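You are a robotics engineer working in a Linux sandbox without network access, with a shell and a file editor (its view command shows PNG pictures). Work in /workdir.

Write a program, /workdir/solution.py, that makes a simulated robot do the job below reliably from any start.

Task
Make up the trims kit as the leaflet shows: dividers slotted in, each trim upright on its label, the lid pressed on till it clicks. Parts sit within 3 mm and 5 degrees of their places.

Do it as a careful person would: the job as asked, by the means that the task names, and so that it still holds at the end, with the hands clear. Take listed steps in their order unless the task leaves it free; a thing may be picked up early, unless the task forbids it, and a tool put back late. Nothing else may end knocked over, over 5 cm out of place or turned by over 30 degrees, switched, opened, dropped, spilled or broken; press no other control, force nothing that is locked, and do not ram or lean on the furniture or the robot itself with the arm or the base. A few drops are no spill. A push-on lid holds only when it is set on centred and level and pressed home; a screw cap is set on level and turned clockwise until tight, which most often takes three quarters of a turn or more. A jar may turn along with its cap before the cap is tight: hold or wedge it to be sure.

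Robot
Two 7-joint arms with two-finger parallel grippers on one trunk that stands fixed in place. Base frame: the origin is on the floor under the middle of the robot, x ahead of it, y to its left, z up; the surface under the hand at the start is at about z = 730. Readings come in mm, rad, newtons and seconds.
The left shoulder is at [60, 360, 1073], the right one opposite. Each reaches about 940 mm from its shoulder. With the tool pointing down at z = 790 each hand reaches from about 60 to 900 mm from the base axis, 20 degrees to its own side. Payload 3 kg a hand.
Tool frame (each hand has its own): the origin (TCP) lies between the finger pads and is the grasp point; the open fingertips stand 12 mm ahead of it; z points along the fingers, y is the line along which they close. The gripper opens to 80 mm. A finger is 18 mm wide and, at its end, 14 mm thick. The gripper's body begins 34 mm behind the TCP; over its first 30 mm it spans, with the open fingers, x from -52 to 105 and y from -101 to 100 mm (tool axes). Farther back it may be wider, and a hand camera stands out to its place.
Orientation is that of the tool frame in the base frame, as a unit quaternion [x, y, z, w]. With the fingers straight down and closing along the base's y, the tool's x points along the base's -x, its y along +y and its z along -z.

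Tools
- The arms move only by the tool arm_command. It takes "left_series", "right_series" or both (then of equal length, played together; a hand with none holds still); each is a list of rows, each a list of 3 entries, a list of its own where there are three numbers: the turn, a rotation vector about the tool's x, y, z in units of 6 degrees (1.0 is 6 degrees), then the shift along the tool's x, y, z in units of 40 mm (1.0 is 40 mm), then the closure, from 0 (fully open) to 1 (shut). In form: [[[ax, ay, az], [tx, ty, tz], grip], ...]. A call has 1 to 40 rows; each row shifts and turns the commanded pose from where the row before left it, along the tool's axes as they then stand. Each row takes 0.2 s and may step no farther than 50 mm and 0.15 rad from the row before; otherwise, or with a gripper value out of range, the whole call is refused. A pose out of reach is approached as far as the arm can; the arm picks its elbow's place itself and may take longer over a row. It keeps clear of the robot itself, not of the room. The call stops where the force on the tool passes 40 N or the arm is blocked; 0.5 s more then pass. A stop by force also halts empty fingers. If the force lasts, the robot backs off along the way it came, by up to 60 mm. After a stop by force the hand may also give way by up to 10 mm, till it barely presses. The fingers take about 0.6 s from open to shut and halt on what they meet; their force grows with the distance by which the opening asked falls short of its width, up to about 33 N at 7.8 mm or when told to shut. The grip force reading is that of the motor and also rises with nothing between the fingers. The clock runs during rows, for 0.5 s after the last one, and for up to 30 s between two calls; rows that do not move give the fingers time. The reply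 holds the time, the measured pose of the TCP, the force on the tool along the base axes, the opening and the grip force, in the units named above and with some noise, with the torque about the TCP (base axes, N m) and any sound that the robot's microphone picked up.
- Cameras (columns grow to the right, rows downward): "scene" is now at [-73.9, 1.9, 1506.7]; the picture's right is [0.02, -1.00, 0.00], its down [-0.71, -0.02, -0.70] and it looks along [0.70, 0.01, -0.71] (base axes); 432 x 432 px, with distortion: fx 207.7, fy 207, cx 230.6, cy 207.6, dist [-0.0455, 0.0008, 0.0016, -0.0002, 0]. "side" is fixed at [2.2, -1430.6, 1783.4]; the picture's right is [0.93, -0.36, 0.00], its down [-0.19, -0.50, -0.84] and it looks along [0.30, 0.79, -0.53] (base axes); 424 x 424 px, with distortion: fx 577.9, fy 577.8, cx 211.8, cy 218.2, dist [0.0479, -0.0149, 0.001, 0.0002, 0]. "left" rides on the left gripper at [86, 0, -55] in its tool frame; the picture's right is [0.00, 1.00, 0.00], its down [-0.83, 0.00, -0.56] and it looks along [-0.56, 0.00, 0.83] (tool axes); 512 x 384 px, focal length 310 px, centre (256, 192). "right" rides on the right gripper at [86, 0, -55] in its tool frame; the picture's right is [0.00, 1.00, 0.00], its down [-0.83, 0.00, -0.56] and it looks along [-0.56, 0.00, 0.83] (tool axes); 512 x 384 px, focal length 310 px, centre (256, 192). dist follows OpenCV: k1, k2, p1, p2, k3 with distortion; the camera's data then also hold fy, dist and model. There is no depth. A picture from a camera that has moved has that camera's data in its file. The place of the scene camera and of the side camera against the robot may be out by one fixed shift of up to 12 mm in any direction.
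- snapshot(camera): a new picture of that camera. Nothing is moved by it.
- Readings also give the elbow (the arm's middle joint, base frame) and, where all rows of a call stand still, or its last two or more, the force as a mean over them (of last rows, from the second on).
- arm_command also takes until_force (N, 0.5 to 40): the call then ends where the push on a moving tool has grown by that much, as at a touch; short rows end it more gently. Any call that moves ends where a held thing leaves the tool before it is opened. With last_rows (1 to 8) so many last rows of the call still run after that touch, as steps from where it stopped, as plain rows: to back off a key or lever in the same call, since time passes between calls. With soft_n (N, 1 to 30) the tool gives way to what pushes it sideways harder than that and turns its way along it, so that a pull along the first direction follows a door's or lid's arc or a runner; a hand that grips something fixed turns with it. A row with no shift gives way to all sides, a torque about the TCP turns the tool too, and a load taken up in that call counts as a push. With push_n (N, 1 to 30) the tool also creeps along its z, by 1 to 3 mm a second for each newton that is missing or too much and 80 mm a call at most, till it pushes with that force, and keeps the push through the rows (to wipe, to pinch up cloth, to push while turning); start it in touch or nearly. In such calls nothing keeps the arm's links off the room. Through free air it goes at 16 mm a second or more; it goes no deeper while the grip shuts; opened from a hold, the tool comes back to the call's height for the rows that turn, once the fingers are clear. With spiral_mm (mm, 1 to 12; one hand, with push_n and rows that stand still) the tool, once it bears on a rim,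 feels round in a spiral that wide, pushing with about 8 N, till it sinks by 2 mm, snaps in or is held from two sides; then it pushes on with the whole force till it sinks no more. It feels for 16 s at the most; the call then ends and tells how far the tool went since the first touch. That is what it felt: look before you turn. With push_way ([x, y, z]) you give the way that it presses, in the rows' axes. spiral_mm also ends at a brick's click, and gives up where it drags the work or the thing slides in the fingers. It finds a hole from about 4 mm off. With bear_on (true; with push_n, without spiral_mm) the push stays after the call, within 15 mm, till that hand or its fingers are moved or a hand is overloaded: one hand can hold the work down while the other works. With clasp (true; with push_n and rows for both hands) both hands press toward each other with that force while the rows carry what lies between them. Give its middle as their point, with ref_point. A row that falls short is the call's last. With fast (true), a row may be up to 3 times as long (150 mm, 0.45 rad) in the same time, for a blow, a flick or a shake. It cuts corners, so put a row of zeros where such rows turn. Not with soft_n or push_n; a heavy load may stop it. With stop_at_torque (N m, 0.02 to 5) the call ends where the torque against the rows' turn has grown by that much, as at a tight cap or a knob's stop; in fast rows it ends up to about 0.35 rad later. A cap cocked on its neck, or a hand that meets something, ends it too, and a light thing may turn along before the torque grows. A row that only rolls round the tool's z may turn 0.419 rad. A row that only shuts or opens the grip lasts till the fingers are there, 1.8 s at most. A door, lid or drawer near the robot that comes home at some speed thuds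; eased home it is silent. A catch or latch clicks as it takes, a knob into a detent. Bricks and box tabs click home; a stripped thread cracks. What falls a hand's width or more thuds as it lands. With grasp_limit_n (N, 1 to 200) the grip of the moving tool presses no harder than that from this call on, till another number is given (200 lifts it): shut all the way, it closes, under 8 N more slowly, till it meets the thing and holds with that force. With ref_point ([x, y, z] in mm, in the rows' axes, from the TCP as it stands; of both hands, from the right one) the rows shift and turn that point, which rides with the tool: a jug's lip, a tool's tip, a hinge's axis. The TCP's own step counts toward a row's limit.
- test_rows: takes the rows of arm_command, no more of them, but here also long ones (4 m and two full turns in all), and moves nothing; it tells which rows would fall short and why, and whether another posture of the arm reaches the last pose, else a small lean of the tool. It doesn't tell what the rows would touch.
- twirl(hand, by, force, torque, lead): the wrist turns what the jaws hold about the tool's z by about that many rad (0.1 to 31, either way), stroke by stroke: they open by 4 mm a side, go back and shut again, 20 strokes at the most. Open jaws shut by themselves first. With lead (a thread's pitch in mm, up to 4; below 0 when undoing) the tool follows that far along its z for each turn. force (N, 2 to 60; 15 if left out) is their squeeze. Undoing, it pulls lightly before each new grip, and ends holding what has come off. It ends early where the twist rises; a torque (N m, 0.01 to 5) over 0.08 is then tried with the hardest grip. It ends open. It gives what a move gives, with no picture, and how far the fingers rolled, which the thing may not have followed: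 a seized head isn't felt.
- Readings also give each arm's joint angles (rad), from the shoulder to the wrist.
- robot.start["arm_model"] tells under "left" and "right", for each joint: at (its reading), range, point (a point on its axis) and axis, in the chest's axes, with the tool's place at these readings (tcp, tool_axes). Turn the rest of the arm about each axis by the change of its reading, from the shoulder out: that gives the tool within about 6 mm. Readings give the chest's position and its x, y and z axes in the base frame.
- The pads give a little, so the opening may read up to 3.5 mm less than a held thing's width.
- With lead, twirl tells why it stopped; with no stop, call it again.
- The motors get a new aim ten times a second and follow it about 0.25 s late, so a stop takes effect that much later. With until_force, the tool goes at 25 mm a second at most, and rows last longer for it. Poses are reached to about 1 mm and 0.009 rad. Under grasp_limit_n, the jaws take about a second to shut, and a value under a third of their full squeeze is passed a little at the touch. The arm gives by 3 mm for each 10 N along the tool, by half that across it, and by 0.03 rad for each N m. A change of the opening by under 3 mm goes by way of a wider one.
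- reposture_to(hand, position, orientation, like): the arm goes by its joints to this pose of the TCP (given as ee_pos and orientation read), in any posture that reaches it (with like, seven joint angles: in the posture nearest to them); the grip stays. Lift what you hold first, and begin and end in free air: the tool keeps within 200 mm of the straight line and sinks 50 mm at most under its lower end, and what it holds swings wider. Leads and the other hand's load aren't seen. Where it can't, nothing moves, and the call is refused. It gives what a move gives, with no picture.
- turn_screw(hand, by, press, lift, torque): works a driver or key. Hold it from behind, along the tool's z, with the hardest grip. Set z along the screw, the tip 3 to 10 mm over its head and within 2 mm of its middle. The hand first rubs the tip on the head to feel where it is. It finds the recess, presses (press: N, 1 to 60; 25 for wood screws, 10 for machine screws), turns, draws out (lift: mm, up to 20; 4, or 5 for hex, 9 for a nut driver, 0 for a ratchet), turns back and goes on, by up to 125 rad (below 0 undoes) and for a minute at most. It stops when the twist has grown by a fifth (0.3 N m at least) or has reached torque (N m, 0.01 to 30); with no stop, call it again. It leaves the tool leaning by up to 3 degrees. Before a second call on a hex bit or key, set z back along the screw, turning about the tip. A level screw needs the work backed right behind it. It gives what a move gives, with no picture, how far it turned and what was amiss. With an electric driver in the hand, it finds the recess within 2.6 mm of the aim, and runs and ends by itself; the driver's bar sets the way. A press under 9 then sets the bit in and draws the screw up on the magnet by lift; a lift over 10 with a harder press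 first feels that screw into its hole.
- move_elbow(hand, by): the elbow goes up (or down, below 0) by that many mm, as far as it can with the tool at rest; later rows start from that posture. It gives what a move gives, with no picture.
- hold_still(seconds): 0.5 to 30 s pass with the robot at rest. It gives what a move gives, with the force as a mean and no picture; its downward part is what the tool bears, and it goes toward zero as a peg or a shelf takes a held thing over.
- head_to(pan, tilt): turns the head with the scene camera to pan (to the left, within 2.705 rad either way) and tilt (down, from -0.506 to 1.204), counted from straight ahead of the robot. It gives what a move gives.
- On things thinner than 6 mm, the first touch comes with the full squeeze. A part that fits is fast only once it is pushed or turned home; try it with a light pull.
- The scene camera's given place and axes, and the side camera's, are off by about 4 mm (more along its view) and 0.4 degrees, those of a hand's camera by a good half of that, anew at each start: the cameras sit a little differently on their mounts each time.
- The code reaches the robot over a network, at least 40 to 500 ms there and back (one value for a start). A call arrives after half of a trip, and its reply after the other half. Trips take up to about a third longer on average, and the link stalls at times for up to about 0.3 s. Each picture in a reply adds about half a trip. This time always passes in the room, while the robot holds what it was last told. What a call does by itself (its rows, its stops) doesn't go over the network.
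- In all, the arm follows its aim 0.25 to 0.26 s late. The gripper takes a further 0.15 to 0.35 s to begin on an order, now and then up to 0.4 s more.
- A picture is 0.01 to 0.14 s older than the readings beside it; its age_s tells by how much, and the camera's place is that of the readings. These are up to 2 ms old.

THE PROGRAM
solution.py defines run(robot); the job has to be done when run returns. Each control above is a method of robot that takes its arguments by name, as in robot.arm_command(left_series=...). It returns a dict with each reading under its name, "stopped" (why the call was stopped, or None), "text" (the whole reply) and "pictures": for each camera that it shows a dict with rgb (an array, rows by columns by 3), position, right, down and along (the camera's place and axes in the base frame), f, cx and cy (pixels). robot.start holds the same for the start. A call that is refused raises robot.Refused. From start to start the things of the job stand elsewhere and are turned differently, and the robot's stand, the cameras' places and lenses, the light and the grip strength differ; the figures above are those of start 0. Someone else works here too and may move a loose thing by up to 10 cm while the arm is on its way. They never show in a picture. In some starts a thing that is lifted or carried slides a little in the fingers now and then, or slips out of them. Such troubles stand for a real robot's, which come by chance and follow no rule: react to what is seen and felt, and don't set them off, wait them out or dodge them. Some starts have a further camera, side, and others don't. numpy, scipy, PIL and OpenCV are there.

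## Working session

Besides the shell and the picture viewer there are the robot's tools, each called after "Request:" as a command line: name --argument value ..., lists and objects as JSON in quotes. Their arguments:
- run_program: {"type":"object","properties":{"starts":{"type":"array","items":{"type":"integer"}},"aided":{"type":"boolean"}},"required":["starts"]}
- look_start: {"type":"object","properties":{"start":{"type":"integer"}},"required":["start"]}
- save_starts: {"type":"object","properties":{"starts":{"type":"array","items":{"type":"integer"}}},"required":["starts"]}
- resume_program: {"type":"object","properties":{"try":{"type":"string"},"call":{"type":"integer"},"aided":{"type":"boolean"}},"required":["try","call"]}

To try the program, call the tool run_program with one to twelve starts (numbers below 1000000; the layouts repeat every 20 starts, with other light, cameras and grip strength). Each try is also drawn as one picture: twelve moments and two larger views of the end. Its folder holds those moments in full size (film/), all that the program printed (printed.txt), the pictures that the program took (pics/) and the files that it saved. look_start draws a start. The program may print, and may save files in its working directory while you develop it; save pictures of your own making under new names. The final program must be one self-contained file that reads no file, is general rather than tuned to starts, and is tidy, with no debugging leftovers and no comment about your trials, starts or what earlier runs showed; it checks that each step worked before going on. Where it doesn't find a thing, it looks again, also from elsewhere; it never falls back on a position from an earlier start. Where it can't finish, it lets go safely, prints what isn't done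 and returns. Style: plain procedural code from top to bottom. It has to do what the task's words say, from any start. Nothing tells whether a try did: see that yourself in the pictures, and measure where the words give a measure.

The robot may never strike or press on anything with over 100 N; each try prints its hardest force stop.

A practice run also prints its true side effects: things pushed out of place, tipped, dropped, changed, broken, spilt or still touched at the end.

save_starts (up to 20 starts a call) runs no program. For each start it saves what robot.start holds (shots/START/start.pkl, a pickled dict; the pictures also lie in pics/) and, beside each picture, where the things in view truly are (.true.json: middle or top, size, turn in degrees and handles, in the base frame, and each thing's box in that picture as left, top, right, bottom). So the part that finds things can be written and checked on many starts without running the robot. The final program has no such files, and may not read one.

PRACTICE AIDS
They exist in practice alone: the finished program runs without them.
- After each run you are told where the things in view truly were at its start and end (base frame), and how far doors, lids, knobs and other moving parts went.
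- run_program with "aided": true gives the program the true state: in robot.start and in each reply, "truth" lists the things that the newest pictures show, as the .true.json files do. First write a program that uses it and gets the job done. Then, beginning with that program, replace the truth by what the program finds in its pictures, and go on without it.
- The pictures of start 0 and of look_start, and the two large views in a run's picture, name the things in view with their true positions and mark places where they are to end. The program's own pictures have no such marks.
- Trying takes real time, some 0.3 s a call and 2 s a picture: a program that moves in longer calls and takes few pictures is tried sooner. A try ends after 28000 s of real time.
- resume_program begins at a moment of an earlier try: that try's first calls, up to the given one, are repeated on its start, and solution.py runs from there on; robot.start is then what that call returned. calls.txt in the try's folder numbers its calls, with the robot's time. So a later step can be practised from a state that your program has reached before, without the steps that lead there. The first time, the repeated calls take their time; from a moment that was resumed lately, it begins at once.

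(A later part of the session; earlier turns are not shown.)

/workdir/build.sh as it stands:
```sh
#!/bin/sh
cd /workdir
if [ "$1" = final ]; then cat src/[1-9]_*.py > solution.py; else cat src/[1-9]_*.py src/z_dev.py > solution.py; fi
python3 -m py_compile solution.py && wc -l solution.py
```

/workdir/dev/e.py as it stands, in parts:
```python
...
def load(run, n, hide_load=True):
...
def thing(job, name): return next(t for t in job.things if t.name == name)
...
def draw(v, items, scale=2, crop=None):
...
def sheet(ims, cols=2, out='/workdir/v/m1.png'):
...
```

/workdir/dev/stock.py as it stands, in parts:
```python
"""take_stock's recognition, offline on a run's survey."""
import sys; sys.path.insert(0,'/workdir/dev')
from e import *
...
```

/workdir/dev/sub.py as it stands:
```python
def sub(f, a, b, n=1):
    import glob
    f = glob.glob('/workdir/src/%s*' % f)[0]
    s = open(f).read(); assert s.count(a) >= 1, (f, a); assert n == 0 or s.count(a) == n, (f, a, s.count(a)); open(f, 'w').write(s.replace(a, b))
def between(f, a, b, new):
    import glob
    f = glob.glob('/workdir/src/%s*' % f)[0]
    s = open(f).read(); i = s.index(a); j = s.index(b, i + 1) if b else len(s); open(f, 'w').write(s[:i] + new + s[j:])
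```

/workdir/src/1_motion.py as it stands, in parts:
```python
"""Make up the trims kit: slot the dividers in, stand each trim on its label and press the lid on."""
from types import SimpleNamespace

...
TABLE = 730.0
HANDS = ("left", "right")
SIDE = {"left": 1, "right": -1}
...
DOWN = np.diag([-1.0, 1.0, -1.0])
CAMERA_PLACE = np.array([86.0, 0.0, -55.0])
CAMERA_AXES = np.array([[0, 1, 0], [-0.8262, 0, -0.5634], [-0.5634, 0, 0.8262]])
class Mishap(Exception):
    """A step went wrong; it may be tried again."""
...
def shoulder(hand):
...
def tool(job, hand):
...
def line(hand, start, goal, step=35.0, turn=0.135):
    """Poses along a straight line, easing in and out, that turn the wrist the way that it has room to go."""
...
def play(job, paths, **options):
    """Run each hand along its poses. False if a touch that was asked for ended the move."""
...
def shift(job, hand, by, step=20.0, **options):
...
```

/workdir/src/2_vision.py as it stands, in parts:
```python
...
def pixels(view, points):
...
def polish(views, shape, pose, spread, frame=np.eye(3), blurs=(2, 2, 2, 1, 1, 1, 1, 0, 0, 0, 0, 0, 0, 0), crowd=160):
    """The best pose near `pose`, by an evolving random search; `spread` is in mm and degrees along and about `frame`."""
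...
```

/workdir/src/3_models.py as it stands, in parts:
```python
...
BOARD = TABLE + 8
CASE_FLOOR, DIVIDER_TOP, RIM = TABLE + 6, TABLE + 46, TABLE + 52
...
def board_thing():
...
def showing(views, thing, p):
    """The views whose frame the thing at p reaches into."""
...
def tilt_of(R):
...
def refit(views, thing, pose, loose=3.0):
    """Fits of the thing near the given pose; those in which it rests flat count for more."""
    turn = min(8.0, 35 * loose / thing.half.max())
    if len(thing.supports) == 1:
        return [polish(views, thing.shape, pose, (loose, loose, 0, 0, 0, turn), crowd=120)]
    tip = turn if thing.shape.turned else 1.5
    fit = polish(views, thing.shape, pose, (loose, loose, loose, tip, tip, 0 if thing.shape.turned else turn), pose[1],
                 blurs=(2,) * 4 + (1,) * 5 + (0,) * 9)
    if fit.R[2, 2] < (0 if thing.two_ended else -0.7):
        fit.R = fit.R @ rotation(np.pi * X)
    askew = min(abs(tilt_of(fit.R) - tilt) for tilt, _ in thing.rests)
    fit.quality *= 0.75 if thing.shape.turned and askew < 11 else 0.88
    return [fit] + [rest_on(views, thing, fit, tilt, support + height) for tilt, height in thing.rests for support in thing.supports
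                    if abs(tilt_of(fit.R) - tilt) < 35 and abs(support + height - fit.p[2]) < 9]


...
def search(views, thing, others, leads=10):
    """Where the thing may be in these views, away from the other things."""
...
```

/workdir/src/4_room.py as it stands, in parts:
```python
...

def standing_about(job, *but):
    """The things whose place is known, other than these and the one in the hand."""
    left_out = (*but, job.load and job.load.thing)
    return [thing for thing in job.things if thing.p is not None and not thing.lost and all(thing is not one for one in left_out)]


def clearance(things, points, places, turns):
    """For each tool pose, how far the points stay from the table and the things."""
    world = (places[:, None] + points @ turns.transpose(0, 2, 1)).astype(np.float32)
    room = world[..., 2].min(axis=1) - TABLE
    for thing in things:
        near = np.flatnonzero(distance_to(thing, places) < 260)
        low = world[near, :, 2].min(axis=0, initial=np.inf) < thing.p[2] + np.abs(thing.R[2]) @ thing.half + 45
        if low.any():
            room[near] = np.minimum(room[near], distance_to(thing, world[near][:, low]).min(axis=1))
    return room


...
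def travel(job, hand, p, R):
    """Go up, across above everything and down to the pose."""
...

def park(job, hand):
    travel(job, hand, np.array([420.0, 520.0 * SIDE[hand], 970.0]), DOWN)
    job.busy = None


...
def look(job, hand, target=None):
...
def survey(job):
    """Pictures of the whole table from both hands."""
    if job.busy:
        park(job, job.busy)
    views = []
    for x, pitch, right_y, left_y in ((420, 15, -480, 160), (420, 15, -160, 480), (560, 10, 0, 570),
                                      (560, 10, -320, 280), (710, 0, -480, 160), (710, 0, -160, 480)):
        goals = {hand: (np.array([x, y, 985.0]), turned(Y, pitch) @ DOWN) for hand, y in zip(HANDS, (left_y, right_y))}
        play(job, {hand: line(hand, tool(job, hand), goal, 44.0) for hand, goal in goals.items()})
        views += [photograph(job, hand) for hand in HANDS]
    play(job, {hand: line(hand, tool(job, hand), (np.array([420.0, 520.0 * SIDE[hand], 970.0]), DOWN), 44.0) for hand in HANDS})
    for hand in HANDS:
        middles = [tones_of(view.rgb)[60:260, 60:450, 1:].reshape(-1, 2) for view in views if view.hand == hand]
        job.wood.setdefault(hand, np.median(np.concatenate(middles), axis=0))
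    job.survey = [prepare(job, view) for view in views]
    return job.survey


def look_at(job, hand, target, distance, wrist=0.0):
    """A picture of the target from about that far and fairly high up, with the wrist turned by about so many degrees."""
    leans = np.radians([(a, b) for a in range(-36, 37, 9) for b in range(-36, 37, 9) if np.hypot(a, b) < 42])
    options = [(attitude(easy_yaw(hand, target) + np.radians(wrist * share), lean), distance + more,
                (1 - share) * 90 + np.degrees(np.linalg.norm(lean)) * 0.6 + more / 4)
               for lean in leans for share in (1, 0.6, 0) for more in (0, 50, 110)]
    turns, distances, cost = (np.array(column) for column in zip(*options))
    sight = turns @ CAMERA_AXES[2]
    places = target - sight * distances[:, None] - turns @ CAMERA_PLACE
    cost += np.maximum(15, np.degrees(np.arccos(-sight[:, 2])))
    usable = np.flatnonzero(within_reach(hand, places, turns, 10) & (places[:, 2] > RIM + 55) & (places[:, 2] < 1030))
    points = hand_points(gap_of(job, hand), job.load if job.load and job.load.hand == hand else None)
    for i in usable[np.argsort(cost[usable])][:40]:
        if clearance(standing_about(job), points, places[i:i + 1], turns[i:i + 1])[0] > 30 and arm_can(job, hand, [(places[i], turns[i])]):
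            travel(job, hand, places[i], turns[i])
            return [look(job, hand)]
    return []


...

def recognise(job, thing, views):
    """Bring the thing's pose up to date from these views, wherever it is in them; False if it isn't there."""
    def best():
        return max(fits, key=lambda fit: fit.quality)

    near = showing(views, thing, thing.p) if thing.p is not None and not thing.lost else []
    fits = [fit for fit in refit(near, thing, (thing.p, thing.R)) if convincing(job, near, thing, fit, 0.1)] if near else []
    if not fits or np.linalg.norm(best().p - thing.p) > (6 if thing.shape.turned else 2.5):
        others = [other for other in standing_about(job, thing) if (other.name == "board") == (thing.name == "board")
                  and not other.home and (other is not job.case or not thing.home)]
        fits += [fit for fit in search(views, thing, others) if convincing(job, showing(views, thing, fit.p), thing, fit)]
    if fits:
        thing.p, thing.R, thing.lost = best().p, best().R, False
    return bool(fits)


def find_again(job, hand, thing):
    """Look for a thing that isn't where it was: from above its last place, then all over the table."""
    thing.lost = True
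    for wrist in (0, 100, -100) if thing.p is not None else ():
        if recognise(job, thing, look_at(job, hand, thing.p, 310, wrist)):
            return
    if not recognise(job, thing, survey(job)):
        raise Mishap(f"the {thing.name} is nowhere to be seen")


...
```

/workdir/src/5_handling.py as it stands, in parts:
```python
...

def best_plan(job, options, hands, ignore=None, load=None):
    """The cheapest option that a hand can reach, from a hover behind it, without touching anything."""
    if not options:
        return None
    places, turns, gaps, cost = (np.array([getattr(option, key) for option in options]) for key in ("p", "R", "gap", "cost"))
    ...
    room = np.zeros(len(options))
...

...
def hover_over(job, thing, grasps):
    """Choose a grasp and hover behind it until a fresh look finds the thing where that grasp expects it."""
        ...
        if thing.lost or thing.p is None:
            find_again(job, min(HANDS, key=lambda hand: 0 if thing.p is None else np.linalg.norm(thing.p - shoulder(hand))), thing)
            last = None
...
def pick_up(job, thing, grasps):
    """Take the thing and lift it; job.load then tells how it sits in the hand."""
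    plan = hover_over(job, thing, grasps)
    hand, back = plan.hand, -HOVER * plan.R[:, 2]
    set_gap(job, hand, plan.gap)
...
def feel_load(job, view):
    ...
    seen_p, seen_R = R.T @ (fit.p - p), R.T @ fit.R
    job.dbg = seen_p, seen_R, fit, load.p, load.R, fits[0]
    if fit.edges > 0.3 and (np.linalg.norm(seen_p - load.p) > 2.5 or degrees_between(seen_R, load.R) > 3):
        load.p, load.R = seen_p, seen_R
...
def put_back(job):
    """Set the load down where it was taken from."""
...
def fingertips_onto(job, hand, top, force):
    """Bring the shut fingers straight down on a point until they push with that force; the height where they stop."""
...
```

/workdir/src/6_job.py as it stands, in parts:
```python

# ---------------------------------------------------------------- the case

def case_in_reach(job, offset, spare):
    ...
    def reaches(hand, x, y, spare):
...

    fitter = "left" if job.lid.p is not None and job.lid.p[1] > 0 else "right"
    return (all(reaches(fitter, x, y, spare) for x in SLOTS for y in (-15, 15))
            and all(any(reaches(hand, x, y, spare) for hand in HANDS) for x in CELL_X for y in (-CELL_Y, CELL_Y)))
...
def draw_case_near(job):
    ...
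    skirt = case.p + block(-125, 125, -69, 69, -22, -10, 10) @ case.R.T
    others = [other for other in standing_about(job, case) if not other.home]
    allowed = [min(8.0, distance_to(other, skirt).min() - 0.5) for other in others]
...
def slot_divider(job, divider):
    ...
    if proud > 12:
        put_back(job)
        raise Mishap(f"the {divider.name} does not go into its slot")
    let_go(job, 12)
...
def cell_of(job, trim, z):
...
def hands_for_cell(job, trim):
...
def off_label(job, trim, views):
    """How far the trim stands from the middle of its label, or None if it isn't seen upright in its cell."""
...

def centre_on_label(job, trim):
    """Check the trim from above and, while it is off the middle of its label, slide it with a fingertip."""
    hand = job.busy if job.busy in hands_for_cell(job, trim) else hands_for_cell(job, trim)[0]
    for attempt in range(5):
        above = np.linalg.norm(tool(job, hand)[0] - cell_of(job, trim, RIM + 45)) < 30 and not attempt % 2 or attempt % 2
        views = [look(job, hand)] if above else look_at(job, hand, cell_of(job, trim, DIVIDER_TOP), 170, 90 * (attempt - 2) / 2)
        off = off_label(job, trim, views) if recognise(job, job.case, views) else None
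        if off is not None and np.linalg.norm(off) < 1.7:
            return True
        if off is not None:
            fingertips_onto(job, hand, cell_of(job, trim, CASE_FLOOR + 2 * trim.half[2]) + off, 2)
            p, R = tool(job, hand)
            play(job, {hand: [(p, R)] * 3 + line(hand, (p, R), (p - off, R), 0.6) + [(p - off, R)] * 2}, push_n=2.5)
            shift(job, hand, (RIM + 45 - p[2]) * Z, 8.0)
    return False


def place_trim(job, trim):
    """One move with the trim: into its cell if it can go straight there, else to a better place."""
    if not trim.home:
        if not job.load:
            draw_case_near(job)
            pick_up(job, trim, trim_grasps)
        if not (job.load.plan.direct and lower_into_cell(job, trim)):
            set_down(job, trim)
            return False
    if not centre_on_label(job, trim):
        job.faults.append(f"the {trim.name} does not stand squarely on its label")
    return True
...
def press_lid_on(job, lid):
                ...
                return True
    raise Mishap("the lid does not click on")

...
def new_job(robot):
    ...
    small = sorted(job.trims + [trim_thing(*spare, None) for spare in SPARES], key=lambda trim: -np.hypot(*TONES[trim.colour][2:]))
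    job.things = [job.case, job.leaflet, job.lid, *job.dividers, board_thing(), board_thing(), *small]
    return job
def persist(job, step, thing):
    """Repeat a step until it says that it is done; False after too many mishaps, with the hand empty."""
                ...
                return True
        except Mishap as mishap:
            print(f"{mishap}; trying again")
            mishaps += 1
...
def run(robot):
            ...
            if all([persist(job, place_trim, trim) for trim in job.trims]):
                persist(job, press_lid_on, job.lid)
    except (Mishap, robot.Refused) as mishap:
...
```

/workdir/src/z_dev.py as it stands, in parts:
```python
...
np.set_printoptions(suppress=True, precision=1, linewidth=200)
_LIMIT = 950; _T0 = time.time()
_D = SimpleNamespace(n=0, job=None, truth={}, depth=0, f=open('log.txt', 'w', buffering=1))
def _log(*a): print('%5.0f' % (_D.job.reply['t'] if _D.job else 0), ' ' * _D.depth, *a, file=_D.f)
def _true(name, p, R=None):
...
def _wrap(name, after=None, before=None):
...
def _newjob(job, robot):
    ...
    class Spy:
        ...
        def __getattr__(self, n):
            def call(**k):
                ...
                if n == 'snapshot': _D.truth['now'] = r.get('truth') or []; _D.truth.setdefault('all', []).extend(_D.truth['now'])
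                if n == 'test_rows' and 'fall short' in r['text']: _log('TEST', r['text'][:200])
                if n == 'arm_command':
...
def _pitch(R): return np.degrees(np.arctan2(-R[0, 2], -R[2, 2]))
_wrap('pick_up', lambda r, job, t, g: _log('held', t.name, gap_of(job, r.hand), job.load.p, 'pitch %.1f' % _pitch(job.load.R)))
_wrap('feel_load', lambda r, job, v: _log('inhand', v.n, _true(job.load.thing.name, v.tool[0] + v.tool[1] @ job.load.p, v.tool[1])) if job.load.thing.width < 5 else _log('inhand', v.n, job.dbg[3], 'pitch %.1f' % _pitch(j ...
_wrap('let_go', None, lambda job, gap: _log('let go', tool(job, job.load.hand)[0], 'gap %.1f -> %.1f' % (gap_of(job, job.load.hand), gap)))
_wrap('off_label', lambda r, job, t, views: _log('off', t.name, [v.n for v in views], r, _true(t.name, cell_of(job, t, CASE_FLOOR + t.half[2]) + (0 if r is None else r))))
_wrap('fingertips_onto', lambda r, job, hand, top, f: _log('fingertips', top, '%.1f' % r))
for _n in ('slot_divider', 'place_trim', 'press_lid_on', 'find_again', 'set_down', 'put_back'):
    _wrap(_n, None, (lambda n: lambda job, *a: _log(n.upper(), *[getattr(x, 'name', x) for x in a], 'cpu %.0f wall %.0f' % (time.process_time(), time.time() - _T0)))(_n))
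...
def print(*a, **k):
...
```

```bash
cd /workdir; cat > /tmp/p.py <<'EOF'
import sys; sys.path.insert(0,'/workdir/dev')
from sub import *
sub('1', 'from types import SimpleNamespace', 'from contextlib import suppress\nfrom types import SimpleNamespace')
sub('1', "CAMERA_PLACE =", "PARKED = {hand: np.array([420.0, 520.0 * SIDE[hand], 970.0]) for hand in HANDS}\nPARKED_JOINTS = [-0.42, -0.3, 0.0, 2.6, 0.0, 0.85, -0.42]\nCAMERA_PLACE =")
# things in the case count as part of it
between('4', 'def standing_about', 'def clearance', '''def standing_about(job, *but):
    """The things outside the case whose place is known, other than these and the one in the hand."""
    left_out = (*but, job.load and job.load.thing)
    return [thing for thing in job.things
            if thing.p is not None and not thing.lost and not thing.home and all(thing is not one for one in left_out)]


''')
between('4', 'def park', '# ------', '''def elbow_swing(job, hand):
    return abs(job.reply[hand + "_joint angles"][2])


def park(job, hand):
    """Take the hand aside and, if its elbow has wandered round, give the arm its easy posture again."""
    travel(job, hand, PARKED[hand], DOWN)
    if elbow_swing(job, hand) > 0.7 and np.linalg.norm(tool(job, hand)[0] - PARKED[hand]) < 50:
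        with suppress(job.robot.Refused):
            job.reply = job.robot.reposture_to(hand=hand, position=PARKED[hand].tolist(), orientation=[0, 1, 0, 0], like=PARKED_JOINTS)
    job.busy = None


''')
sub('4', '''(np.array([420.0, 520.0 * SIDE[hand], 970.0]), DOWN), 44.0) for hand in HANDS})''', '''(PARKED[hand], DOWN), 44.0) for hand in HANDS})''')
sub('4', '''def look_at(job, hand, target, distance, wrist=0.0):
    """A picture of the target from about that far and fairly high up, with the wrist turned by about so many degrees."""''',
'''def look_at(job, hand, target, distance, wrist=0.0, slant=15.0):
    """A picture of the target from about that far, with the wrist turned and the sight line slanted by about so many degrees."""''')
sub('4', "cost += np.maximum(15, np.degrees(np.arccos(-sight[:, 2])))", "cost += np.abs(np.degrees(np.arccos(-sight[:, 2])) - slant)")
sub('4', "look_at(job, hand, thing.p, 310, wrist)", "look_at(job, hand, thing.p, 310, wrist, 33)")
between('4', 'def recognise', '    near = showing', '''def borne_out(job, thing, fit):
    """False if the fit has a trim tilted, or at the wrong height, where the boards leave it only one level to rest on."""
    if not thing.shape.turned or any(board.p is None for board in job.boards):
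        return True
    beyond = min((np.abs((fit.p - board.p) @ board.R) - board.half)[:2].max() for board in job.boards)
    level = BOARD if beyond < 0 else TABLE
    return abs(beyond) < 25 or any(abs(tilt_of(fit.R) - tilt) < 4 and abs(fit.p[2] - level - height) < 2 for tilt, height in thing.rests)


def recognise(job, thing, views):
    """Bring the thing's pose up to date from these views, wherever it is in them; False if it isn't there."""
    def best():
        return max(fits, key=lambda fit: fit.quality * (1 if borne_out(job, thing, fit) else 0.7))

''')
sub('4', '''(thing.name == "board")
                  and not other.home and (other is not job.case or not thing.home)]''', '''(thing.name == "board")]''')
sub('5', '    job.dbg = seen_p, seen_R, fit, load.p, load.R, fits[0]\n', '')
sub('5', '''    plan = hover_over(job, thing, grasps)
    hand, back''', '''    if job.busy and elbow_swing(job, job.busy) > 1.4:
        park(job, job.busy)
    plan = hover_over(job, thing, grasps)
    hand, back''')
sub('6', "others = [other for other in standing_about(job, case) if not other.home]", "others = standing_about(job, case)")
between('6', 'def centre_on_label', 'def place_trim', '''def centre_on_label(job, trim):
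    """Check the trim from above and, while it is off the middle of its label, slide it with a fingertip."""
    off = np.zeros(3)
    for wrist in (0, 0, 90, -90, 45, -45):
        placers = hands_for_cell(job, trim) or [nearest_hand(job.case)]
        hand = job.busy if job.busy in placers else placers[0]
        if off is not None and np.linalg.norm(tool(job, hand)[0] - cell_of(job, trim, RIM + 45)) < 30:
            views = [look(job, hand)]
        else:
            views = look_at(job, hand, cell_of(job, trim, DIVIDER_TOP), 170, wrist)
        if not recognise(job, job.case, views):
            find_again(job, hand, job.case)
            views = []
        off = off_label(job, trim, views)
        if off is not None and np.linalg.norm(off) < 1.7:
            return True
        if off is not None:
            fingertips_onto(job, hand, cell_of(job, trim, CASE_FLOOR + 2 * trim.half[2]) + off, 2)
            p, R = tool(job, hand)
            play(job, {hand: [(p, R)] * 3 + line(hand, (p, R), (p - off, R), 0.6) + [(p - off, R)] * 2}, push_n=2.5)
            shift(job, hand, (RIM + 45 - p[2]) * Z, 8.0)
    return False


''')
between('6', '''    if not centre_on_label(job, trim):
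        job.faults''', '# -------', '''    centre_on_label(job, trim)
    return True


def check_trims(job, case):
    """Look over the filled case, and closely at any trim that seems to be off its label."""
    hand = nearest_hand(case)
    views = look_at(job, hand, case.p, 230, slant=10)
    if not recognise(job, case, views):
        find_again(job, hand, case)
        return False
    offs = [off_label(job, trim, views) for trim in job.trims]
    for trim, off in zip(job.trims, offs):
        if (off is None or np.linalg.norm(off) > 2) and not centre_on_label(job, trim):
            job.faults.append(f"the {trim.name} does not stand squarely on its label")
    return True


''')
sub('5', '''find_again(job, min(HANDS, key=lambda hand: 0 if thing.p is None else np.linalg.norm(thing.p - shoulder(hand))), thing)''', 'find_again(job, nearest_hand(thing), thing)')
sub('5', 'def best_plan', '''def nearest_hand(thing):
    return "left" if thing.p is not None and thing.p[1] > 0 else "right"


def best_plan''')
sub('6', '''    fitter = "left" if job.lid.p is not None and job.lid.p[1] > 0 else "right"
    return (all(reaches(fitter, x, y, spare)''', '''    return (all(reaches(nearest_hand(job.lid), x, y, spare)''')
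sub('6', '''    raise Mishap("the lid does not click on")''', '''    put_back(job)
    raise Mishap("the lid does not click on")''')
sub('6', '''    job.things = [job.case, job.leaflet, job.lid, *job.dividers, board_thing(), board_thing(), *small]''', '''    job.boards = [board_thing(), board_thing()]
    job.things = [job.case, job.leaflet, job.lid, *job.dividers, *job.boards, *small]''')
sub('6', '''                persist(job, press_lid_on, job.lid)''', '''                persist(job, check_trims, job.case)
                persist(job, press_lid_on, job.lid)''')
sub('6', "        except Mishap as mishap:\n            print(f\"{mishap}; trying", "        except (Mishap, job.robot.Refused) as mishap:\n            print(f\"{mishap}; trying")
# dev hooks
between('z', "_wrap('feel_load'", "_wrap('let_go'", '''_P = []
_wrap('polish', lambda r, *a, **k: (_P.append(r), _P.__delitem__(slice(0, -3))))
def _feel0(job, v): _D.was = job.load.p, job.load.R
def _feel(r, job, v):
    L = job.load; p, R = v.tool; tr = _true(L.thing.name, p + R @ _D.was[0], R)
    if L.thing.width < 5: return _log('inhand', v.n, tr)
    f = max(_P, key=lambda one: one.merit + 0.08 * (one is _P[0]))
    _log('inhand', v.n, _D.was[0], 'pitch %.1f' % _pitch(_D.was[1]), 'SEEN', R.T @ (f.p - p) - _D.was[0], '%.1f m%.2f' % (_pitch(R.T @ f.R) - _pitch(_D.was[1]), f.merit), 'TAKEN' * (L.p is not _D.was[0]), 'gap', v.gap, tr)
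_wrap('feel_load', _feel, _feel0)
_wrap('travel', lambda r, job, hand, p, R: (elbow_swing(job, hand) > 1.0 or np.linalg.norm(tool(job, hand)[0] - p) > 4) and _log('JOINTS', hand, job.reply[hand + '_joint angles'], 'short', tool(job, hand)[0] - p))
''')
sub('z', "                if n == 'test_rows'", "                if n == 'reposture_to': _log('REPOSTURE', k['hand'], r[k['hand'] + '_joint angles'], r['stopped'])\n                if n == 'test_rows'")
sub('z', "'put_back'):", "'put_back', 'check_trims', 'draw_case_near'):")
sub('z', "_LIMIT = 950", "_LIMIT = 1500")
EOF
python3 /tmp/p.py && ./build.sh && cat dev/stock.py | head -40; grep -n "def off_label" -A8 src/6_job.py
```

```text
1395 solution.py
"""take_stock's recognition, offline on a run's survey."""
import sys; sys.path.insert(0,'/workdir/dev')
from e import *
import e, time, resource
def stock(run, verbose=True):
    views=[load(run,n)[1] for n in range(1,13)]
    job=new_job(SimpleNamespace(start={})); job.survey=views
    T=[t for v in views for t in v.truth]; out=[]
    for t in job.things:
        t0=time.process_time(); ok=recognise(job,t,views)
        key={'case':'trims case','lid':'trims case lid','board':'trims kit parts board'}.get(t.name,t.name)
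        c=[a for a in T if key==a['name'] or (t.name!='case' and key in a['name'])]
        if not ok: out.append(f'{t.name} MISSING'); continue
        if not c or t.name=='leaflet': continue
        a=min(c,key=lambda a:np.linalg.norm(t.p-a['centre'])); err=t.p-a['centre']
        if t.name=='board': err[2]=0
        dt=abs(tilt_of(t.R)-a['tilt'])
        if verbose or np.linalg.norm(err)>2 or dt>4: out.append(f"{t.name} {err} tilt {tilt_of(t.R):.0f}/{a['tilt']} {time.process_time()-t0:.1f}s")
    return out
if __name__=='__main__':
    for run in sys.argv[1:]:
        t0=time.process_time(); print(run, stock(run, len(sys.argv)==2), 'cpu %.0f'%(time.process_time()-t0), resource.getrusage(0).ru_maxrss//1024,'MB', flush=True)
212:def off_label(job, trim, views):
213-    """How far the trim stands from the middle of its label, or None if it isn't seen upright in its cell."""
214-    middle = cell_of(job, trim, CASE_FLOOR + trim.half[2])
215-    fit = max((polish(views, trim.in_cell, (middle, np.eye(3)), (loose, loose, 0, 0, 0, 0)) for loose in (1.5, 6)),
216-              key=lambda one: one.merit)
217-    return fit.p - middle if fit.edges > 0.3 and fit.tones > 0.15 else None
218-
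219-
220-def centre_on_label(job, trim):
```

```bash
cd /workdir; sed -i "s/, 'check_trims', 'draw_case_near'):/, 'check_trims'):/" src/z_dev.py; ./build.sh; (python3 dev/stock.py 012_start7 012_start6 012_start2 > /tmp/s1.txt &  python3 dev/stock.py 012_start8 012_start5 012_start9 > /tmp/s2.txt; wait); cat /tmp/s1.txt /tmp/s2.txt
```

```text
1395 solution.py
012_start7 ['orange button pot [-1.8  0.4  8. ] tilt 0/0 2.9s'] cpu 98 261 MB
012_start6 [] cpu 77 267 MB
012_start2 ['board [  -0.4 -630.     0. ] tilt 0/0 4.3s'] cpu 71 268 MB
012_start8 [] cpu 89 260 MB
012_start5 ['short divider MISSING', 'board [  -0.2 -629.8    0. ] tilt 0/0 4.6s'] cpu 78 262 MB
012_start9 [] cpu 74 265 MB
```

```bash
cd /workdir; grep -E "see (board|case)" runs/012_start7/log.txt | head -4 | cut -c1-120; cat > /tmp/a.py <<'EOF'
import sys; sys.path.insert(0,'/workdir/dev')
from e import *
import e
run='012_start7'
views=[load(run,n)[1] for n in range(1,13)]
job,_=load(run,19); t=thing(job,'orange button pot')
print([ (b.p, b.R[:,0]) for b in job.boards])
fits=search(views,t,[o for o in standing_about(job,t) if o.name!='board'])
for f in fits: print(f.p,'%.0f e%.2f t%.2f q%.2f'%(tilt_of(f.R),f.edges,f.tones,f.quality),borne_out(job,t,f))
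f=polish(showing(views,t,t.p),t.shape,(np.array([431,125,748.]),np.eye(3)),(1,1,0,0,0,0)); print(f.p,f.edges,f.tones,f.share)
ims=[]
for v in showing(views,t,t.p):
    u=pixels(v,f.p); r=50; print(v.n,u)
    ims.append(draw(v,[(t.shape,f.p,f.R,(0,255,255))],4,(u[0]-r,u[1]-r,u[0]+r,u[1]+r)))
sheet(ims,4)
EOF
python3 /tmp/a.py
```

```text
   28  see case [1, 2] True [644.1 -92.  756. ] tilt 0 yaw -82.2 ['e0.49 t0.52 s2.86', 'e0.19 t0.26 s0.28 x'] ERR [1.1 1
   72  see board [1, 2] True [683.3 225.1 734. ] tilt 0 yaw -0.0 ['e0.97 t0.76 s3.39', 'e0.86 t0.70 s2.56'] ERR [0.3 0.1
   72  see board [1, 2] True [ 683.5 -405.   734. ] tilt 0 yaw 0.1 ['e0.86 t0.70 s2.56', 'e0.37 t0.74 s2.94'] ERR [ 0.5 
  128   see case [20] True [643.5 -92.6 756. ] tilt 0 yaw -82.1 ['e0.81 t0.60 s0.44'] ERR [0.5 0.4 0. ] tilt 0 yaw -82.0
[(array([683.3, 225.1, 734. ]), array([ 1., -0.,  0.])), (array([ 683.5, -405. ,  734. ]), array([1., 0., 0.]))]
[432.6 126.2 756.9] 12 e0.84 t0.68 q0.50 False
[431.3 124.7 748. ] 0 e0.71 t0.59 q0.41 True
[429.2 125.4 756. ] 0 e0.75 t0.59 q0.45 False
[431.3 124.7 748. ] 0.7075375431536074 0.5840939234370351 0.8171575018700133
1 [224.9 164.9]
```

```bash
cd /workdir; python3 - <<'EOF'
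import sys; sys.path.insert(0,'/workdir/dev')
from sub import *
sub('3', "abs(support + height - fit.p[2]) < 9]", "abs(support + height - fit.p[2]) < 14]")
EOF
./build.sh
```

```text
1395 solution.py
```

Request:
run_program --starts '[3,4,10,11,12,13,14,15]' --aided true

```text
start 3: the program ran to its end; ended at 811 s after 465 calls; force stops 0; side effects: none; picture: runs/014_start3/film.png
truly, at the start (base frame, mm): trims case middle [711.0, -88.0, 756.0], turned -174.0 degrees; long divider middle [608.0, -355.0, 758.0], turned -90.0 degrees; short divider middle [641.0, -295.0, 758.0], turned -90.0 degrees; short divider middle [671.0, -415.0, 758.0], turned -90.0 degrees; short divider middle [701.0, -295.0, 758.0], turned -90.0 degrees; small white spool middle [821.0, 293.0, 757.0], turned -7.0 degrees; small red spool middle [440.0, 338.0, 749.0], turned -109.0 degrees; small blue spool middle [804.0, 77.0, 749.0], turned -90.0 degrees; needle tube middle [768.0, 182.0, 757.0], turned 168.0 degrees; elastic roll middle [897.0, 249.0, 745.0], turned -47.0 degrees; size label roll middle [618.0, 461.0, 745.0], turned 63.0 degrees; orange button pot middle [495.0, 172.0, 748.0], turned -166.0 degrees; press stud tin middle [563.0, 94.0, 744.0], turned 115.0 degrees; trims case lid middle [801.0, -355.0, 752.0], turned -90.0 degrees; small pink spool middle [628.0, 309.0, 757.0], turned -90.0 degrees; purple button pot middle [703.0, 377.0, 756.0], turned -90.0 degrees
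truly, at the end (base frame, mm): trims case middle [683.0, -107.0, 756.0], turned -174.0 degrees; long divider middle [682.0, -108.0, 756.0], turned -174.0 degrees; short divider middle [622.0, -114.0, 756.0], turned -84.0 degrees; short divider middle [743.0, -101.0, 756.0], turned -84.0 degrees; short divider middle [682.0, -107.0, 756.0], turned -84.0 degrees; small white spool middle [777.0, -131.0, 755.0], turned -51.0 degrees; small red spool middle [717.0, -139.0, 755.0], turned -152.0 degrees; small blue spool middle [657.0, -145.0, 755.0], turned -62.0 degrees; needle tube middle [595.0, -152.0, 755.0], turned 94.0 degrees; elastic roll middle [769.0, -64.0, 751.0], turned -76.0 degrees; size label roll middle [708.0, -71.0, 751.0], turned 60.0 degrees; orange button pot middle [650.0, -77.0, 754.0], turned 150.0 degrees; press stud tin middle [588.0, -84.0, 750.0], turned 86.0 degrees; trims case lid middle [683.0, -107.0, 789.0], turned -174.0 degrees; small pink spool middle [628.0, 309.0, 757.0], turned -90.0 degrees; purple button pot middle [703.0, 377.0, 756.0], turned -90.0 degrees
The kit is made up and the lid has clicked on.

start 4: the program ran to its end; ended at 716 s after 391 calls; force stops 0; side effects: none; picture: runs/014_start4/film.png
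truly, at the start (base frame, mm): trims case middle [481.0, -253.0, 756.0], turned 4.0 degrees; long divider middle [558.0, -505.0, 758.0], turned -90.0 degrees; short divider middle [591.0, -445.0, 758.0], turned -90.0 degrees; short divider middle [621.0, -565.0, 758.0], turned -90.0 degrees; short divider middle [651.0, -445.0, 758.0], turned -90.0 degrees; small white spool middle [746.0, 14.0, 757.0], turned -90.0 degrees; small red spool middle [788.0, 18.0, 757.0], turned -179.0 degrees; small blue spool middle [725.0, 188.0, 757.0], turned -105.0 degrees; needle tube middle [653.0, 46.0, 757.0], turned -11.0 degrees; elastic roll middle [493.0, -108.0, 745.0], turned 132.0 degrees; size label roll middle [464.0, 33.0, 745.0], turned -121.0 degrees; orange button pot middle [481.0, 165.0, 748.0], turned 110.0 degrees; press stud tin middle [507.0, 300.0, 744.0], turned 132.0 degrees; trims case lid middle [751.0, -505.0, 752.0], turned -90.0 degrees; small pink spool middle [578.0, 159.0, 757.0], turned -90.0 degrees; trims kit parts board middle [683.0, -505.0, 740.0], turned -90.0 degrees
truly, at the end (base frame, mm): trims case middle [483.0, -254.0, 756.0], turned 4.0 degrees; long divider middle [483.0, -254.0, 756.0], turned -176.0 degrees; short divider middle [422.0, -259.0, 756.0], turned -86.0 degrees; short divider middle [543.0, -250.0, 756.0], turned -86.0 degrees; short divider middle [482.0, -254.0, 756.0], turned -86.0 degrees; small white spool middle [390.0, -227.0, 755.0], turned -152.0 degrees; small red spool middle [450.0, -223.0, 755.0], turned 165.0 degrees; small blue spool middle [510.0, -218.0, 755.0], turned 178.0 degrees; needle tube middle [572.0, -215.0, 755.0], turned -57.0 degrees; elastic roll middle [394.0, -294.0, 751.0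], turned 100.0 degrees; size label roll middle [455.0, -290.0, 751.0], turned -168.0 degrees; orange button pot middle [516.0, -285.0, 754.0], turned 63.0 degrees; press stud tin middle [577.0, -281.0, 750.0], turned 58.0 degrees; trims case lid middle [483.0, -254.0, 789.0], turned -176.0 degrees; trims kit parts board middle [683.0, -505.0, 740.0], turned -90.0 degrees; purple button pot middle [653.0, 227.0, 756.0], turned -90.0 degrees
The kit is made up and the lid has clicked on.

start 10: the program ran to its end; ended at 301 s after 148 calls; force stops 0; side effects: none; picture: runs/014_start10/film.png
truly, at the start (base frame, mm): trims case middle [531.0, 1.0, 756.0], turned -19.0 degrees; long divider middle [558.0, -305.0, 758.0], turned -90.0 degrees; short divider middle [591.0, -245.0, 758.0], turned -90.0 degrees; short divider middle [621.0, -365.0, 758.0], turned -90.0 degrees; short divider middle [651.0, -245.0, 758.0], turned -90.0 degrees; small white spool middle [580.0, 512.0, 749.0], turned -173.0 degrees; small red spool middle [779.0, 395.0, 757.0], turned -101.0 degrees; small blue spool middle [785.0, 327.0, 757.0], turned -16.0 degrees; needle tube middle [471.0, 402.0, 749.0], turned 39.0 degrees; elastic roll middle [749.0, 267.0, 753.0], turned 113.0 degrees; size label roll middle [715.0, -87.0, 745.0], turned 164.0 degrees; orange button pot middle [417.0, 234.0, 748.0], turned 89.0 degrees; press stud tin middle [592.0, 239.0, 752.0], turned -122.0 degrees; trims case lid middle [794.0, -430.0, 749.0], turned -107.0 degrees; small pink spool middle [578.0, 359.0, 757.0], turned -90.0 degrees; purple button pot middle [653.0, 427.0, 756.0], turned -90.0 degrees
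truly, at the end (base frame, mm): trims case middle [539.0, -6.0, 756.0], turned -17.0 degrees; long divider middle [559.0, -306.0, 765.0], turned -90.0 degrees; short divider middle [591.0, -245.0, 758.0], turned -90.0 degrees; short divider middle [621.0, -365.0, 758.0], turned -90.0 degrees; short divider middle [651.0, -245.0, 758.0], turned -90.0 degrees; small white spool middle [580.0, 512.0, 749.0], turned -173.0 degrees; small red spool middle [779.0, 395.0, 757.0], turned -101.0 degrees; small blue spool middle [785.0, 327.0, 757.0], turned -16.0 degrees; needle tube middle [471.0, 402.0, 749.0], turned 39.0 degrees; elastic roll middle [749.0, 267.0, 753.0], turned 113.0 degrees; size label roll middle [715.0, -87.0, 745.0], turned 164.0 degrees; orange button pot middle [417.0, 234.0, 748.0], turned 89.0 degrees; press stud tin middle [592.0, 239.0, 752.0], turned -122.0 degrees; trims case lid middle [794.0, -430.0, 749.0], turned -107.0 degrees; small pink spool middle [578.0, 359.0, 757.0], turned -90.0 degrees; purple button pot middle [653.0, 427.0, 756.0], turned -90.0 degrees
the long divider does not go into its slot; trying again
the long divider does not go into its slot; trying again
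the long divider does not go into its slot; trying again
the long divider does not go into its slot; trying again
the long divider does not go into its slot; trying again
Not done: the long divider is not in place; the short divider is not in place; the short divider is not in place; the short divider is not in place; the needle tube is not in place; the blue spool is not in place; the red spool is not in place; the white spool is not in place; the press stud tin is not in place; the orange button pot is not in place; the size label roll is not in place; the elastic roll is not in place; the lid is not in place

start 11: the program ran to its end; ended at 590 s after 364 calls; force stops 0; side effects: none; picture: runs/014_start11/film.png
truly, at the start (base frame, mm): trims case middle [489.0, -190.0, 756.0], turned -22.0 degrees; long divider middle [558.0, -505.0, 758.0], turned -90.0 degrees; short divider middle [591.0, -445.0, 758.0], turned -90.0 degrees; short divider middle [621.0, -565.0, 758.0], turned -90.0 degrees; short divider middle [651.0, -445.0, 758.0], turned -90.0 degrees; small white spool middle [517.0, 306.0, 749.0], turned 8.0 degrees; small red spool middle [620.0, 304.0, 749.0], turned -118.0 degrees; small blue spool middle [470.0, 40.0, 749.0], turned 118.0 degrees; needle tube middle [612.0, 99.0, 757.0], turned 32.0 degrees; elastic roll middle [814.0, 180.0, 753.0], turned -78.0 degrees; size label roll middle [463.0, -37.0, 745.0], turned 102.0 degrees; orange button pot middle [779.0, -155.0, 748.0], turned -12.0 degrees; press stud tin middle [780.0, 49.0, 752.0], turned -85.0 degrees; trims case lid middle [751.0, -505.0, 752.0], turned -90.0 degrees; small pink spool middle [578.0, 159.0, 757.0], turned -90.0 degrees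; purple button pot middle [653.0, 227.0, 756.0], turned -90.0 degrees
truly, at the end (base frame, mm): trims case middle [489.0, -188.0, 756.0], turned -22.0 degrees; long divider middle [490.0, -188.0, 756.0], turned -22.0 degrees; short divider middle [433.0, -165.0, 756.0], turned -112.0 degrees; short divider middle [489.0, -188.0, 756.0], turned -112.0 degrees; short divider middle [546.0, -211.0, 756.0], turned -112.0 degrees; small white spool middle [417.0, -122.0, 755.0], turned 7.0 degrees; small red spool middle [474.0, -145.0, 755.0], turned -135.0 degrees; small blue spool middle [530.0, -168.0, 755.0], turned 45.0 degrees; needle tube middle [586.0, -191.0, 755.0], turned -25.0 degrees; elastic roll middle [392.0, -184.0, 751.0], turned -94.0 degrees; size label roll middle [448.0, -207.0, 751.0], turned 44.0 degrees; orange button pot middle [504.0, -231.0, 754.0], turned -24.0 degrees; press stud tin middle [561.0, -255.0, 750.0], turned -156.0 degrees; trims case lid middle [489.0, -188.0, 789.0], turned -22.0 degrees; trims kit parts board middle [683.0, -505.0, 740.0], turned -90.0 degrees; purple button pot middle [653.0, 227.0, 756.0], turned -90.0 degrees
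The kit is made up and the lid has clicked on.

start 12: the program ran to its end; ended at 616 s after 391 calls; force stops 0; side effects: none; picture: runs/014_start12/film.png
truly, at the start (base frame, mm): trims case middle [714.0, -157.0, 756.0], turned 79.0 degrees; long divider middle [608.0, -455.0, 758.0], turned -90.0 degrees; short divider middle [641.0, -395.0, 758.0], turned -90.0 degrees; short divider middle [671.0, -515.0, 758.0], turned -90.0 degrees; short divider middle [701.0, -395.0, 758.0], turned -90.0 degrees; small white spool middle [468.0, 194.0, 749.0], turned 76.0 degrees; small red spool middle [519.0, 82.0, 749.0], turned -18.0 degrees; small blue spool middle [705.0, 122.0, 757.0], turned -46.0 degrees; needle tube middle [594.0, -45.0, 749.0], turned -177.0 degrees; elastic roll middle [840.0, -4.0, 745.0], turned -83.0 degrees; size label roll middle [459.0, 53.0, 745.0], turned -141.0 degrees; orange button pot middle [570.0, 356.0, 748.0], turned 4.0 degrees; press stud tin middle [863.0, 208.0, 752.0], turned 128.0 degrees; trims case lid middle [801.0, -455.0, 752.0], turned -90.0 degrees; small pink spool middle [628.0, 209.0, 757.0], turned -90.0 degrees; purple button pot middle [703.0, 277.0, 756.0], turned -90.0 degrees
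truly, at the end (base frame, mm): trims case middle [714.0, -158.0, 756.0], turned 79.0 degrees; long divider middle [714.0, -158.0, 756.0], turned -101.0 degrees; short divider middle [726.0, -98.0, 756.0], turned -11.0 degrees; short divider middle [702.0, -218.0, 756.0], turned -11.0 degrees; short divider middle [714.0, -158.0, 756.0], turned -11.0 degrees; small white spool middle [662.0, -242.0, 755.0], turned 20.0 degrees; small red spool middle [674.0, -181.0, 755.0], turned -54.0 degrees; small blue spool middle [687.0, -121.0, 755.0], turned -82.0 degrees; needle tube middle [699.0, -61.0, 755.0], turned 146.0 degrees; elastic roll middle [840.0, -4.0, 745.0], turned -83.0 degrees; size label roll middle [742.0, -195.0, 751.0], turned 169.0 degrees; orange button pot middle [754.0, -134.0, 754.0], turned -40.0 degrees; press stud tin middle [706.0, 3.0, 747.0], turned 160.0 degrees; trims case lid middle [801.0, -455.0, 752.0], turned -90.0 degrees; trims kit parts board middle [733.0, -455.0, 740.0], turned -90.0 degrees; purple button pot middle [703.0, 277.0, 756.0], turned -90.0 degrees
the white spool slipped out of the fingers; trying again
the press stud tin slipped out of the fingers; trying again
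no hand can get at the press stud tin; trying again
no hand can get at the press stud tin; trying again
no hand can get at the press stud tin; trying again
no hand can get at the press stud tin; trying again
no hand can get at the elastic roll; trying again
no hand can get at the elastic roll; trying again
no hand can get at the elastic roll; trying again
no hand can get at the elastic roll; trying again
no hand can get at the elastic roll; trying again
Not done: the press stud tin is not in place; the elastic roll is not in place; the lid is not in place

start 13: the program ran to its end; ended at 734 s after 465 calls; force stops 0; side effects: none; picture: runs/014_start13/film.png
truly, at the start (base frame, mm): trims case middle [658.0, 11.0, 756.0], turned -38.0 degrees; long divider middle [558.0, -305.0, 758.0], turned -90.0 degrees; short divider middle [591.0, -245.0, 758.0], turned -90.0 degrees; short divider middle [621.0, -365.0, 758.0], turned -90.0 degrees; short divider middle [651.0, -245.0, 758.0], turned -90.0 degrees; small white spool middle [724.0, 147.0, 744.0], turned -14.0 degrees; small red spool middle [644.0, 564.0, 749.0], turned -135.0 degrees; small blue spool middle [365.0, 233.0, 749.0], turned 165.0 degrees; needle tube middle [696.0, 309.0, 757.0], turned -73.0 degrees; elastic roll middle [739.0, 426.0, 753.0], turned -167.0 degrees; size label roll middle [472.0, 132.0, 745.0], turned -20.0 degrees; orange button pot middle [483.0, 192.0, 748.0], turned -82.0 degrees; press stud tin middle [451.0, 289.0, 744.0], turned -167.0 degrees; trims case lid middle [814.0, -372.0, 750.0], turned -159.0 degrees; small pink spool middle [578.0, 359.0, 757.0], turned -90.0 degrees; purple button pot middle [653.0, 427.0, 756.0], turned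 -90.0 degrees
truly, at the end (base frame, mm): trims case middle [654.0, 11.0, 756.0], turned -37.0 degrees; long divider middle [654.0, 12.0, 756.0], turned -37.0 degrees; short divider middle [607.0, 48.0, 756.0], turned -128.0 degrees; short divider middle [703.0, -26.0, 756.0], turned -127.0 degrees; short divider middle [655.0, 11.0, 756.0], turned -127.0 degrees; small white spool middle [603.0, 93.0, 755.0], turned -93.0 degrees; small red spool middle [650.0, 56.0, 755.0], turned -179.0 degrees; small blue spool middle [700.0, 19.0, 755.0], turned 163.0 degrees; needle tube middle [749.0, -18.0, 755.0], turned -105.0 degrees; elastic roll middle [561.0, 40.0, 751.0], turned 161.0 degrees; size label roll middle [611.0, 2.0, 751.0], turned -22.0 degrees; orange button pot middle [659.0, -35.0, 754.0], turned -86.0 degrees; press stud tin middle [706.0, -72.0, 750.0], turned 177.0 degrees; trims case lid middle [654.0, 11.0, 789.0], turned -37.0 degrees; small pink spool middle [578.0, 359.0, 757.0], turned -90.0 degrees; purple button pot middle [653.0, 427.0, 756.0], turned -90.0 degrees
the lid does not click on; trying again
the lid slipped out of the fingers; trying again
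the lid slipped out of the fingers; trying again
The kit is made up and the lid has clicked on.

start 14: the program ran to its end; ended at 875 s after 490 calls; force stops 0; side effects: none; picture: runs/014_start14/film.png
truly, at the start (base frame, mm): trims case middle [724.0, 82.0, 756.0], turned 37.0 degrees; long divider middle [612.0, -295.0, 758.0], turned -90.0 degrees; short divider middle [646.0, -235.0, 758.0], turned -90.0 degrees; short divider middle [675.0, -355.0, 758.0], turned -90.0 degrees; short divider middle [706.0, -236.0, 758.0], turned -90.0 degrees; small white spool middle [877.0, 304.0, 757.0], turned 137.0 degrees; small red spool middle [521.0, 204.0, 749.0], turned -125.0 degrees; small blue spool middle [807.0, 362.0, 757.0], turned -55.0 degrees; needle tube middle [590.0, 572.0, 749.0], turned -3.0 degrees; elastic roll middle [453.0, 259.0, 745.0], turned -11.0 degrees; size label roll middle [497.0, 33.0, 745.0], turned -41.0 degrees; orange button pot middle [398.0, 298.0, 748.0], turned 91.0 degrees; press stud tin middle [716.0, 312.0, 752.0], turned -14.0 degrees; trims case lid middle [805.0, -297.0, 752.0], turned -90.0 degrees; small pink spool middle [628.0, 409.0, 757.0], turned -90.0 degrees; trims kit parts board middle [737.0, -296.0, 740.0], turned -90.0 degrees
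truly, at the end (base frame, mm): trims case middle [659.0, 26.0, 756.0], turned 37.0 degrees; long divider middle [659.0, 26.0, 756.0], turned -143.0 degrees; short divider middle [708.0, 62.0, 756.0], turned -53.0 degrees; short divider middle [659.0, 25.0, 756.0], turned -53.0 degrees; short divider middle [610.0, -11.0, 756.0], turned -53.0 degrees; small white spool middle [565.0, -4.0, 755.0], turned 92.0 degrees; small red spool middle [614.0, 32.0, 755.0], turned -153.0 degrees; small blue spool middle [662.0, 70.0, 755.0], turned -124.0 degrees; needle tube middle [711.0, 106.0, 755.0], turned -91.0 degrees; elastic roll middle [605.0, -57.0, 751.0], turned -55.0 degrees; size label roll middle [654.0, -20.0, 751.0], turned -85.0 degrees; orange button pot middle [703.0, 16.0, 754.0], turned 48.0 degrees; press stud tin middle [752.0, 52.0, 750.0], turned -58.0 degrees; trims case lid middle [728.0, -69.0, 774.0], turned -146.0 degrees; small pink spool middle [628.0, 409.0, 757.0], turned -90.0 degrees; blue jersey middle [492.0, -740.0, 752.0]
the blue spool slipped out of the fingers; trying again
the lid slipped out of the fingers; trying again
the fingers met something on the way to the lid; trying again
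the fingers met something on the way to the lid; trying again
the fingers met something on the way to the lid; trying again
the fingers met something on the way to the lid; trying again
Not done: the lid is not in place

start 15: the program ran to its end; ended at 607 s after 375 calls; force stops 0; side effects: none; picture: runs/014_start15/film.png
truly, at the start (base frame, mm): trims case middle [458.0, -80.0, 756.0], turned 22.0 degrees; long divider middle [558.0, -355.0, 758.0], turned -90.0 degrees; short divider middle [591.0, -295.0, 758.0], turned -90.0 degrees; short divider middle [621.0, -415.0, 758.0], turned -90.0 degrees; short divider middle [651.0, -295.0, 758.0], turned -90.0 degrees; small white spool middle [471.0, 232.0, 749.0], turned 25.0 degrees; small red spool middle [565.0, 223.0, 757.0], turned 145.0 degrees; small blue spool middle [795.0, -20.0, 749.0], turned 134.0 degrees; needle tube middle [666.0, -123.0, 749.0], turned 95.0 degrees; elastic roll middle [519.0, 152.0, 745.0], turned 97.0 degrees; size label roll middle [785.0, 75.0, 745.0], turned -62.0 degrees; orange button pot middle [773.0, -81.0, 748.0], turned -18.0 degrees; press stud tin middle [726.0, -174.0, 744.0], turned -2.0 degrees; trims case lid middle [775.0, -413.0, 752.0], turned 100.0 degrees; trims kit parts board middle [683.0, -355.0, 740.0], turned -90.0 degrees; small pink spool middle [578.0, 309.0, 757.0], turned -90.0 degrees
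truly, at the end (base frame, mm): trims case middle [458.0, -79.0, 756.0], turned 22.0 degrees; long divider middle [458.0, -79.0, 756.0], turned -158.0 degrees; short divider middle [514.0, -57.0, 756.0], turned -68.0 degrees; short divider middle [458.0, -79.0, 756.0], turned -68.0 degrees; short divider middle [401.0, -102.0, 756.0], turned 112.0 degrees; small white spool middle [361.0, -82.0, 755.0], turned -19.0 degrees; small red spool middle [418.0, -59.0, 755.0], turned 85.0 degrees; small blue spool middle [475.0, -38.0, 755.0], turned 76.0 degrees; needle tube middle [530.0, -14.0, 755.0], turned 80.0 degrees; elastic roll middle [385.0, -145.0, 751.0], turned 54.0 degrees; size label roll middle [441.0, -122.0, 751.0], turned -151.0 degrees; orange button pot middle [498.0, -98.0, 754.0], turned -1.0 degrees; press stud tin middle [555.0, -77.0, 750.0], turned 0.0 degrees; trims case lid middle [458.0, -79.0, 789.0], turned 22.0 degrees; small pink spool middle [578.0, 309.0, 757.0], turned -90.0 degrees; purple button pot middle [653.0, 377.0, 756.0], turned -90.0 degrees
The kit is made up and the lid has clicked on.
```

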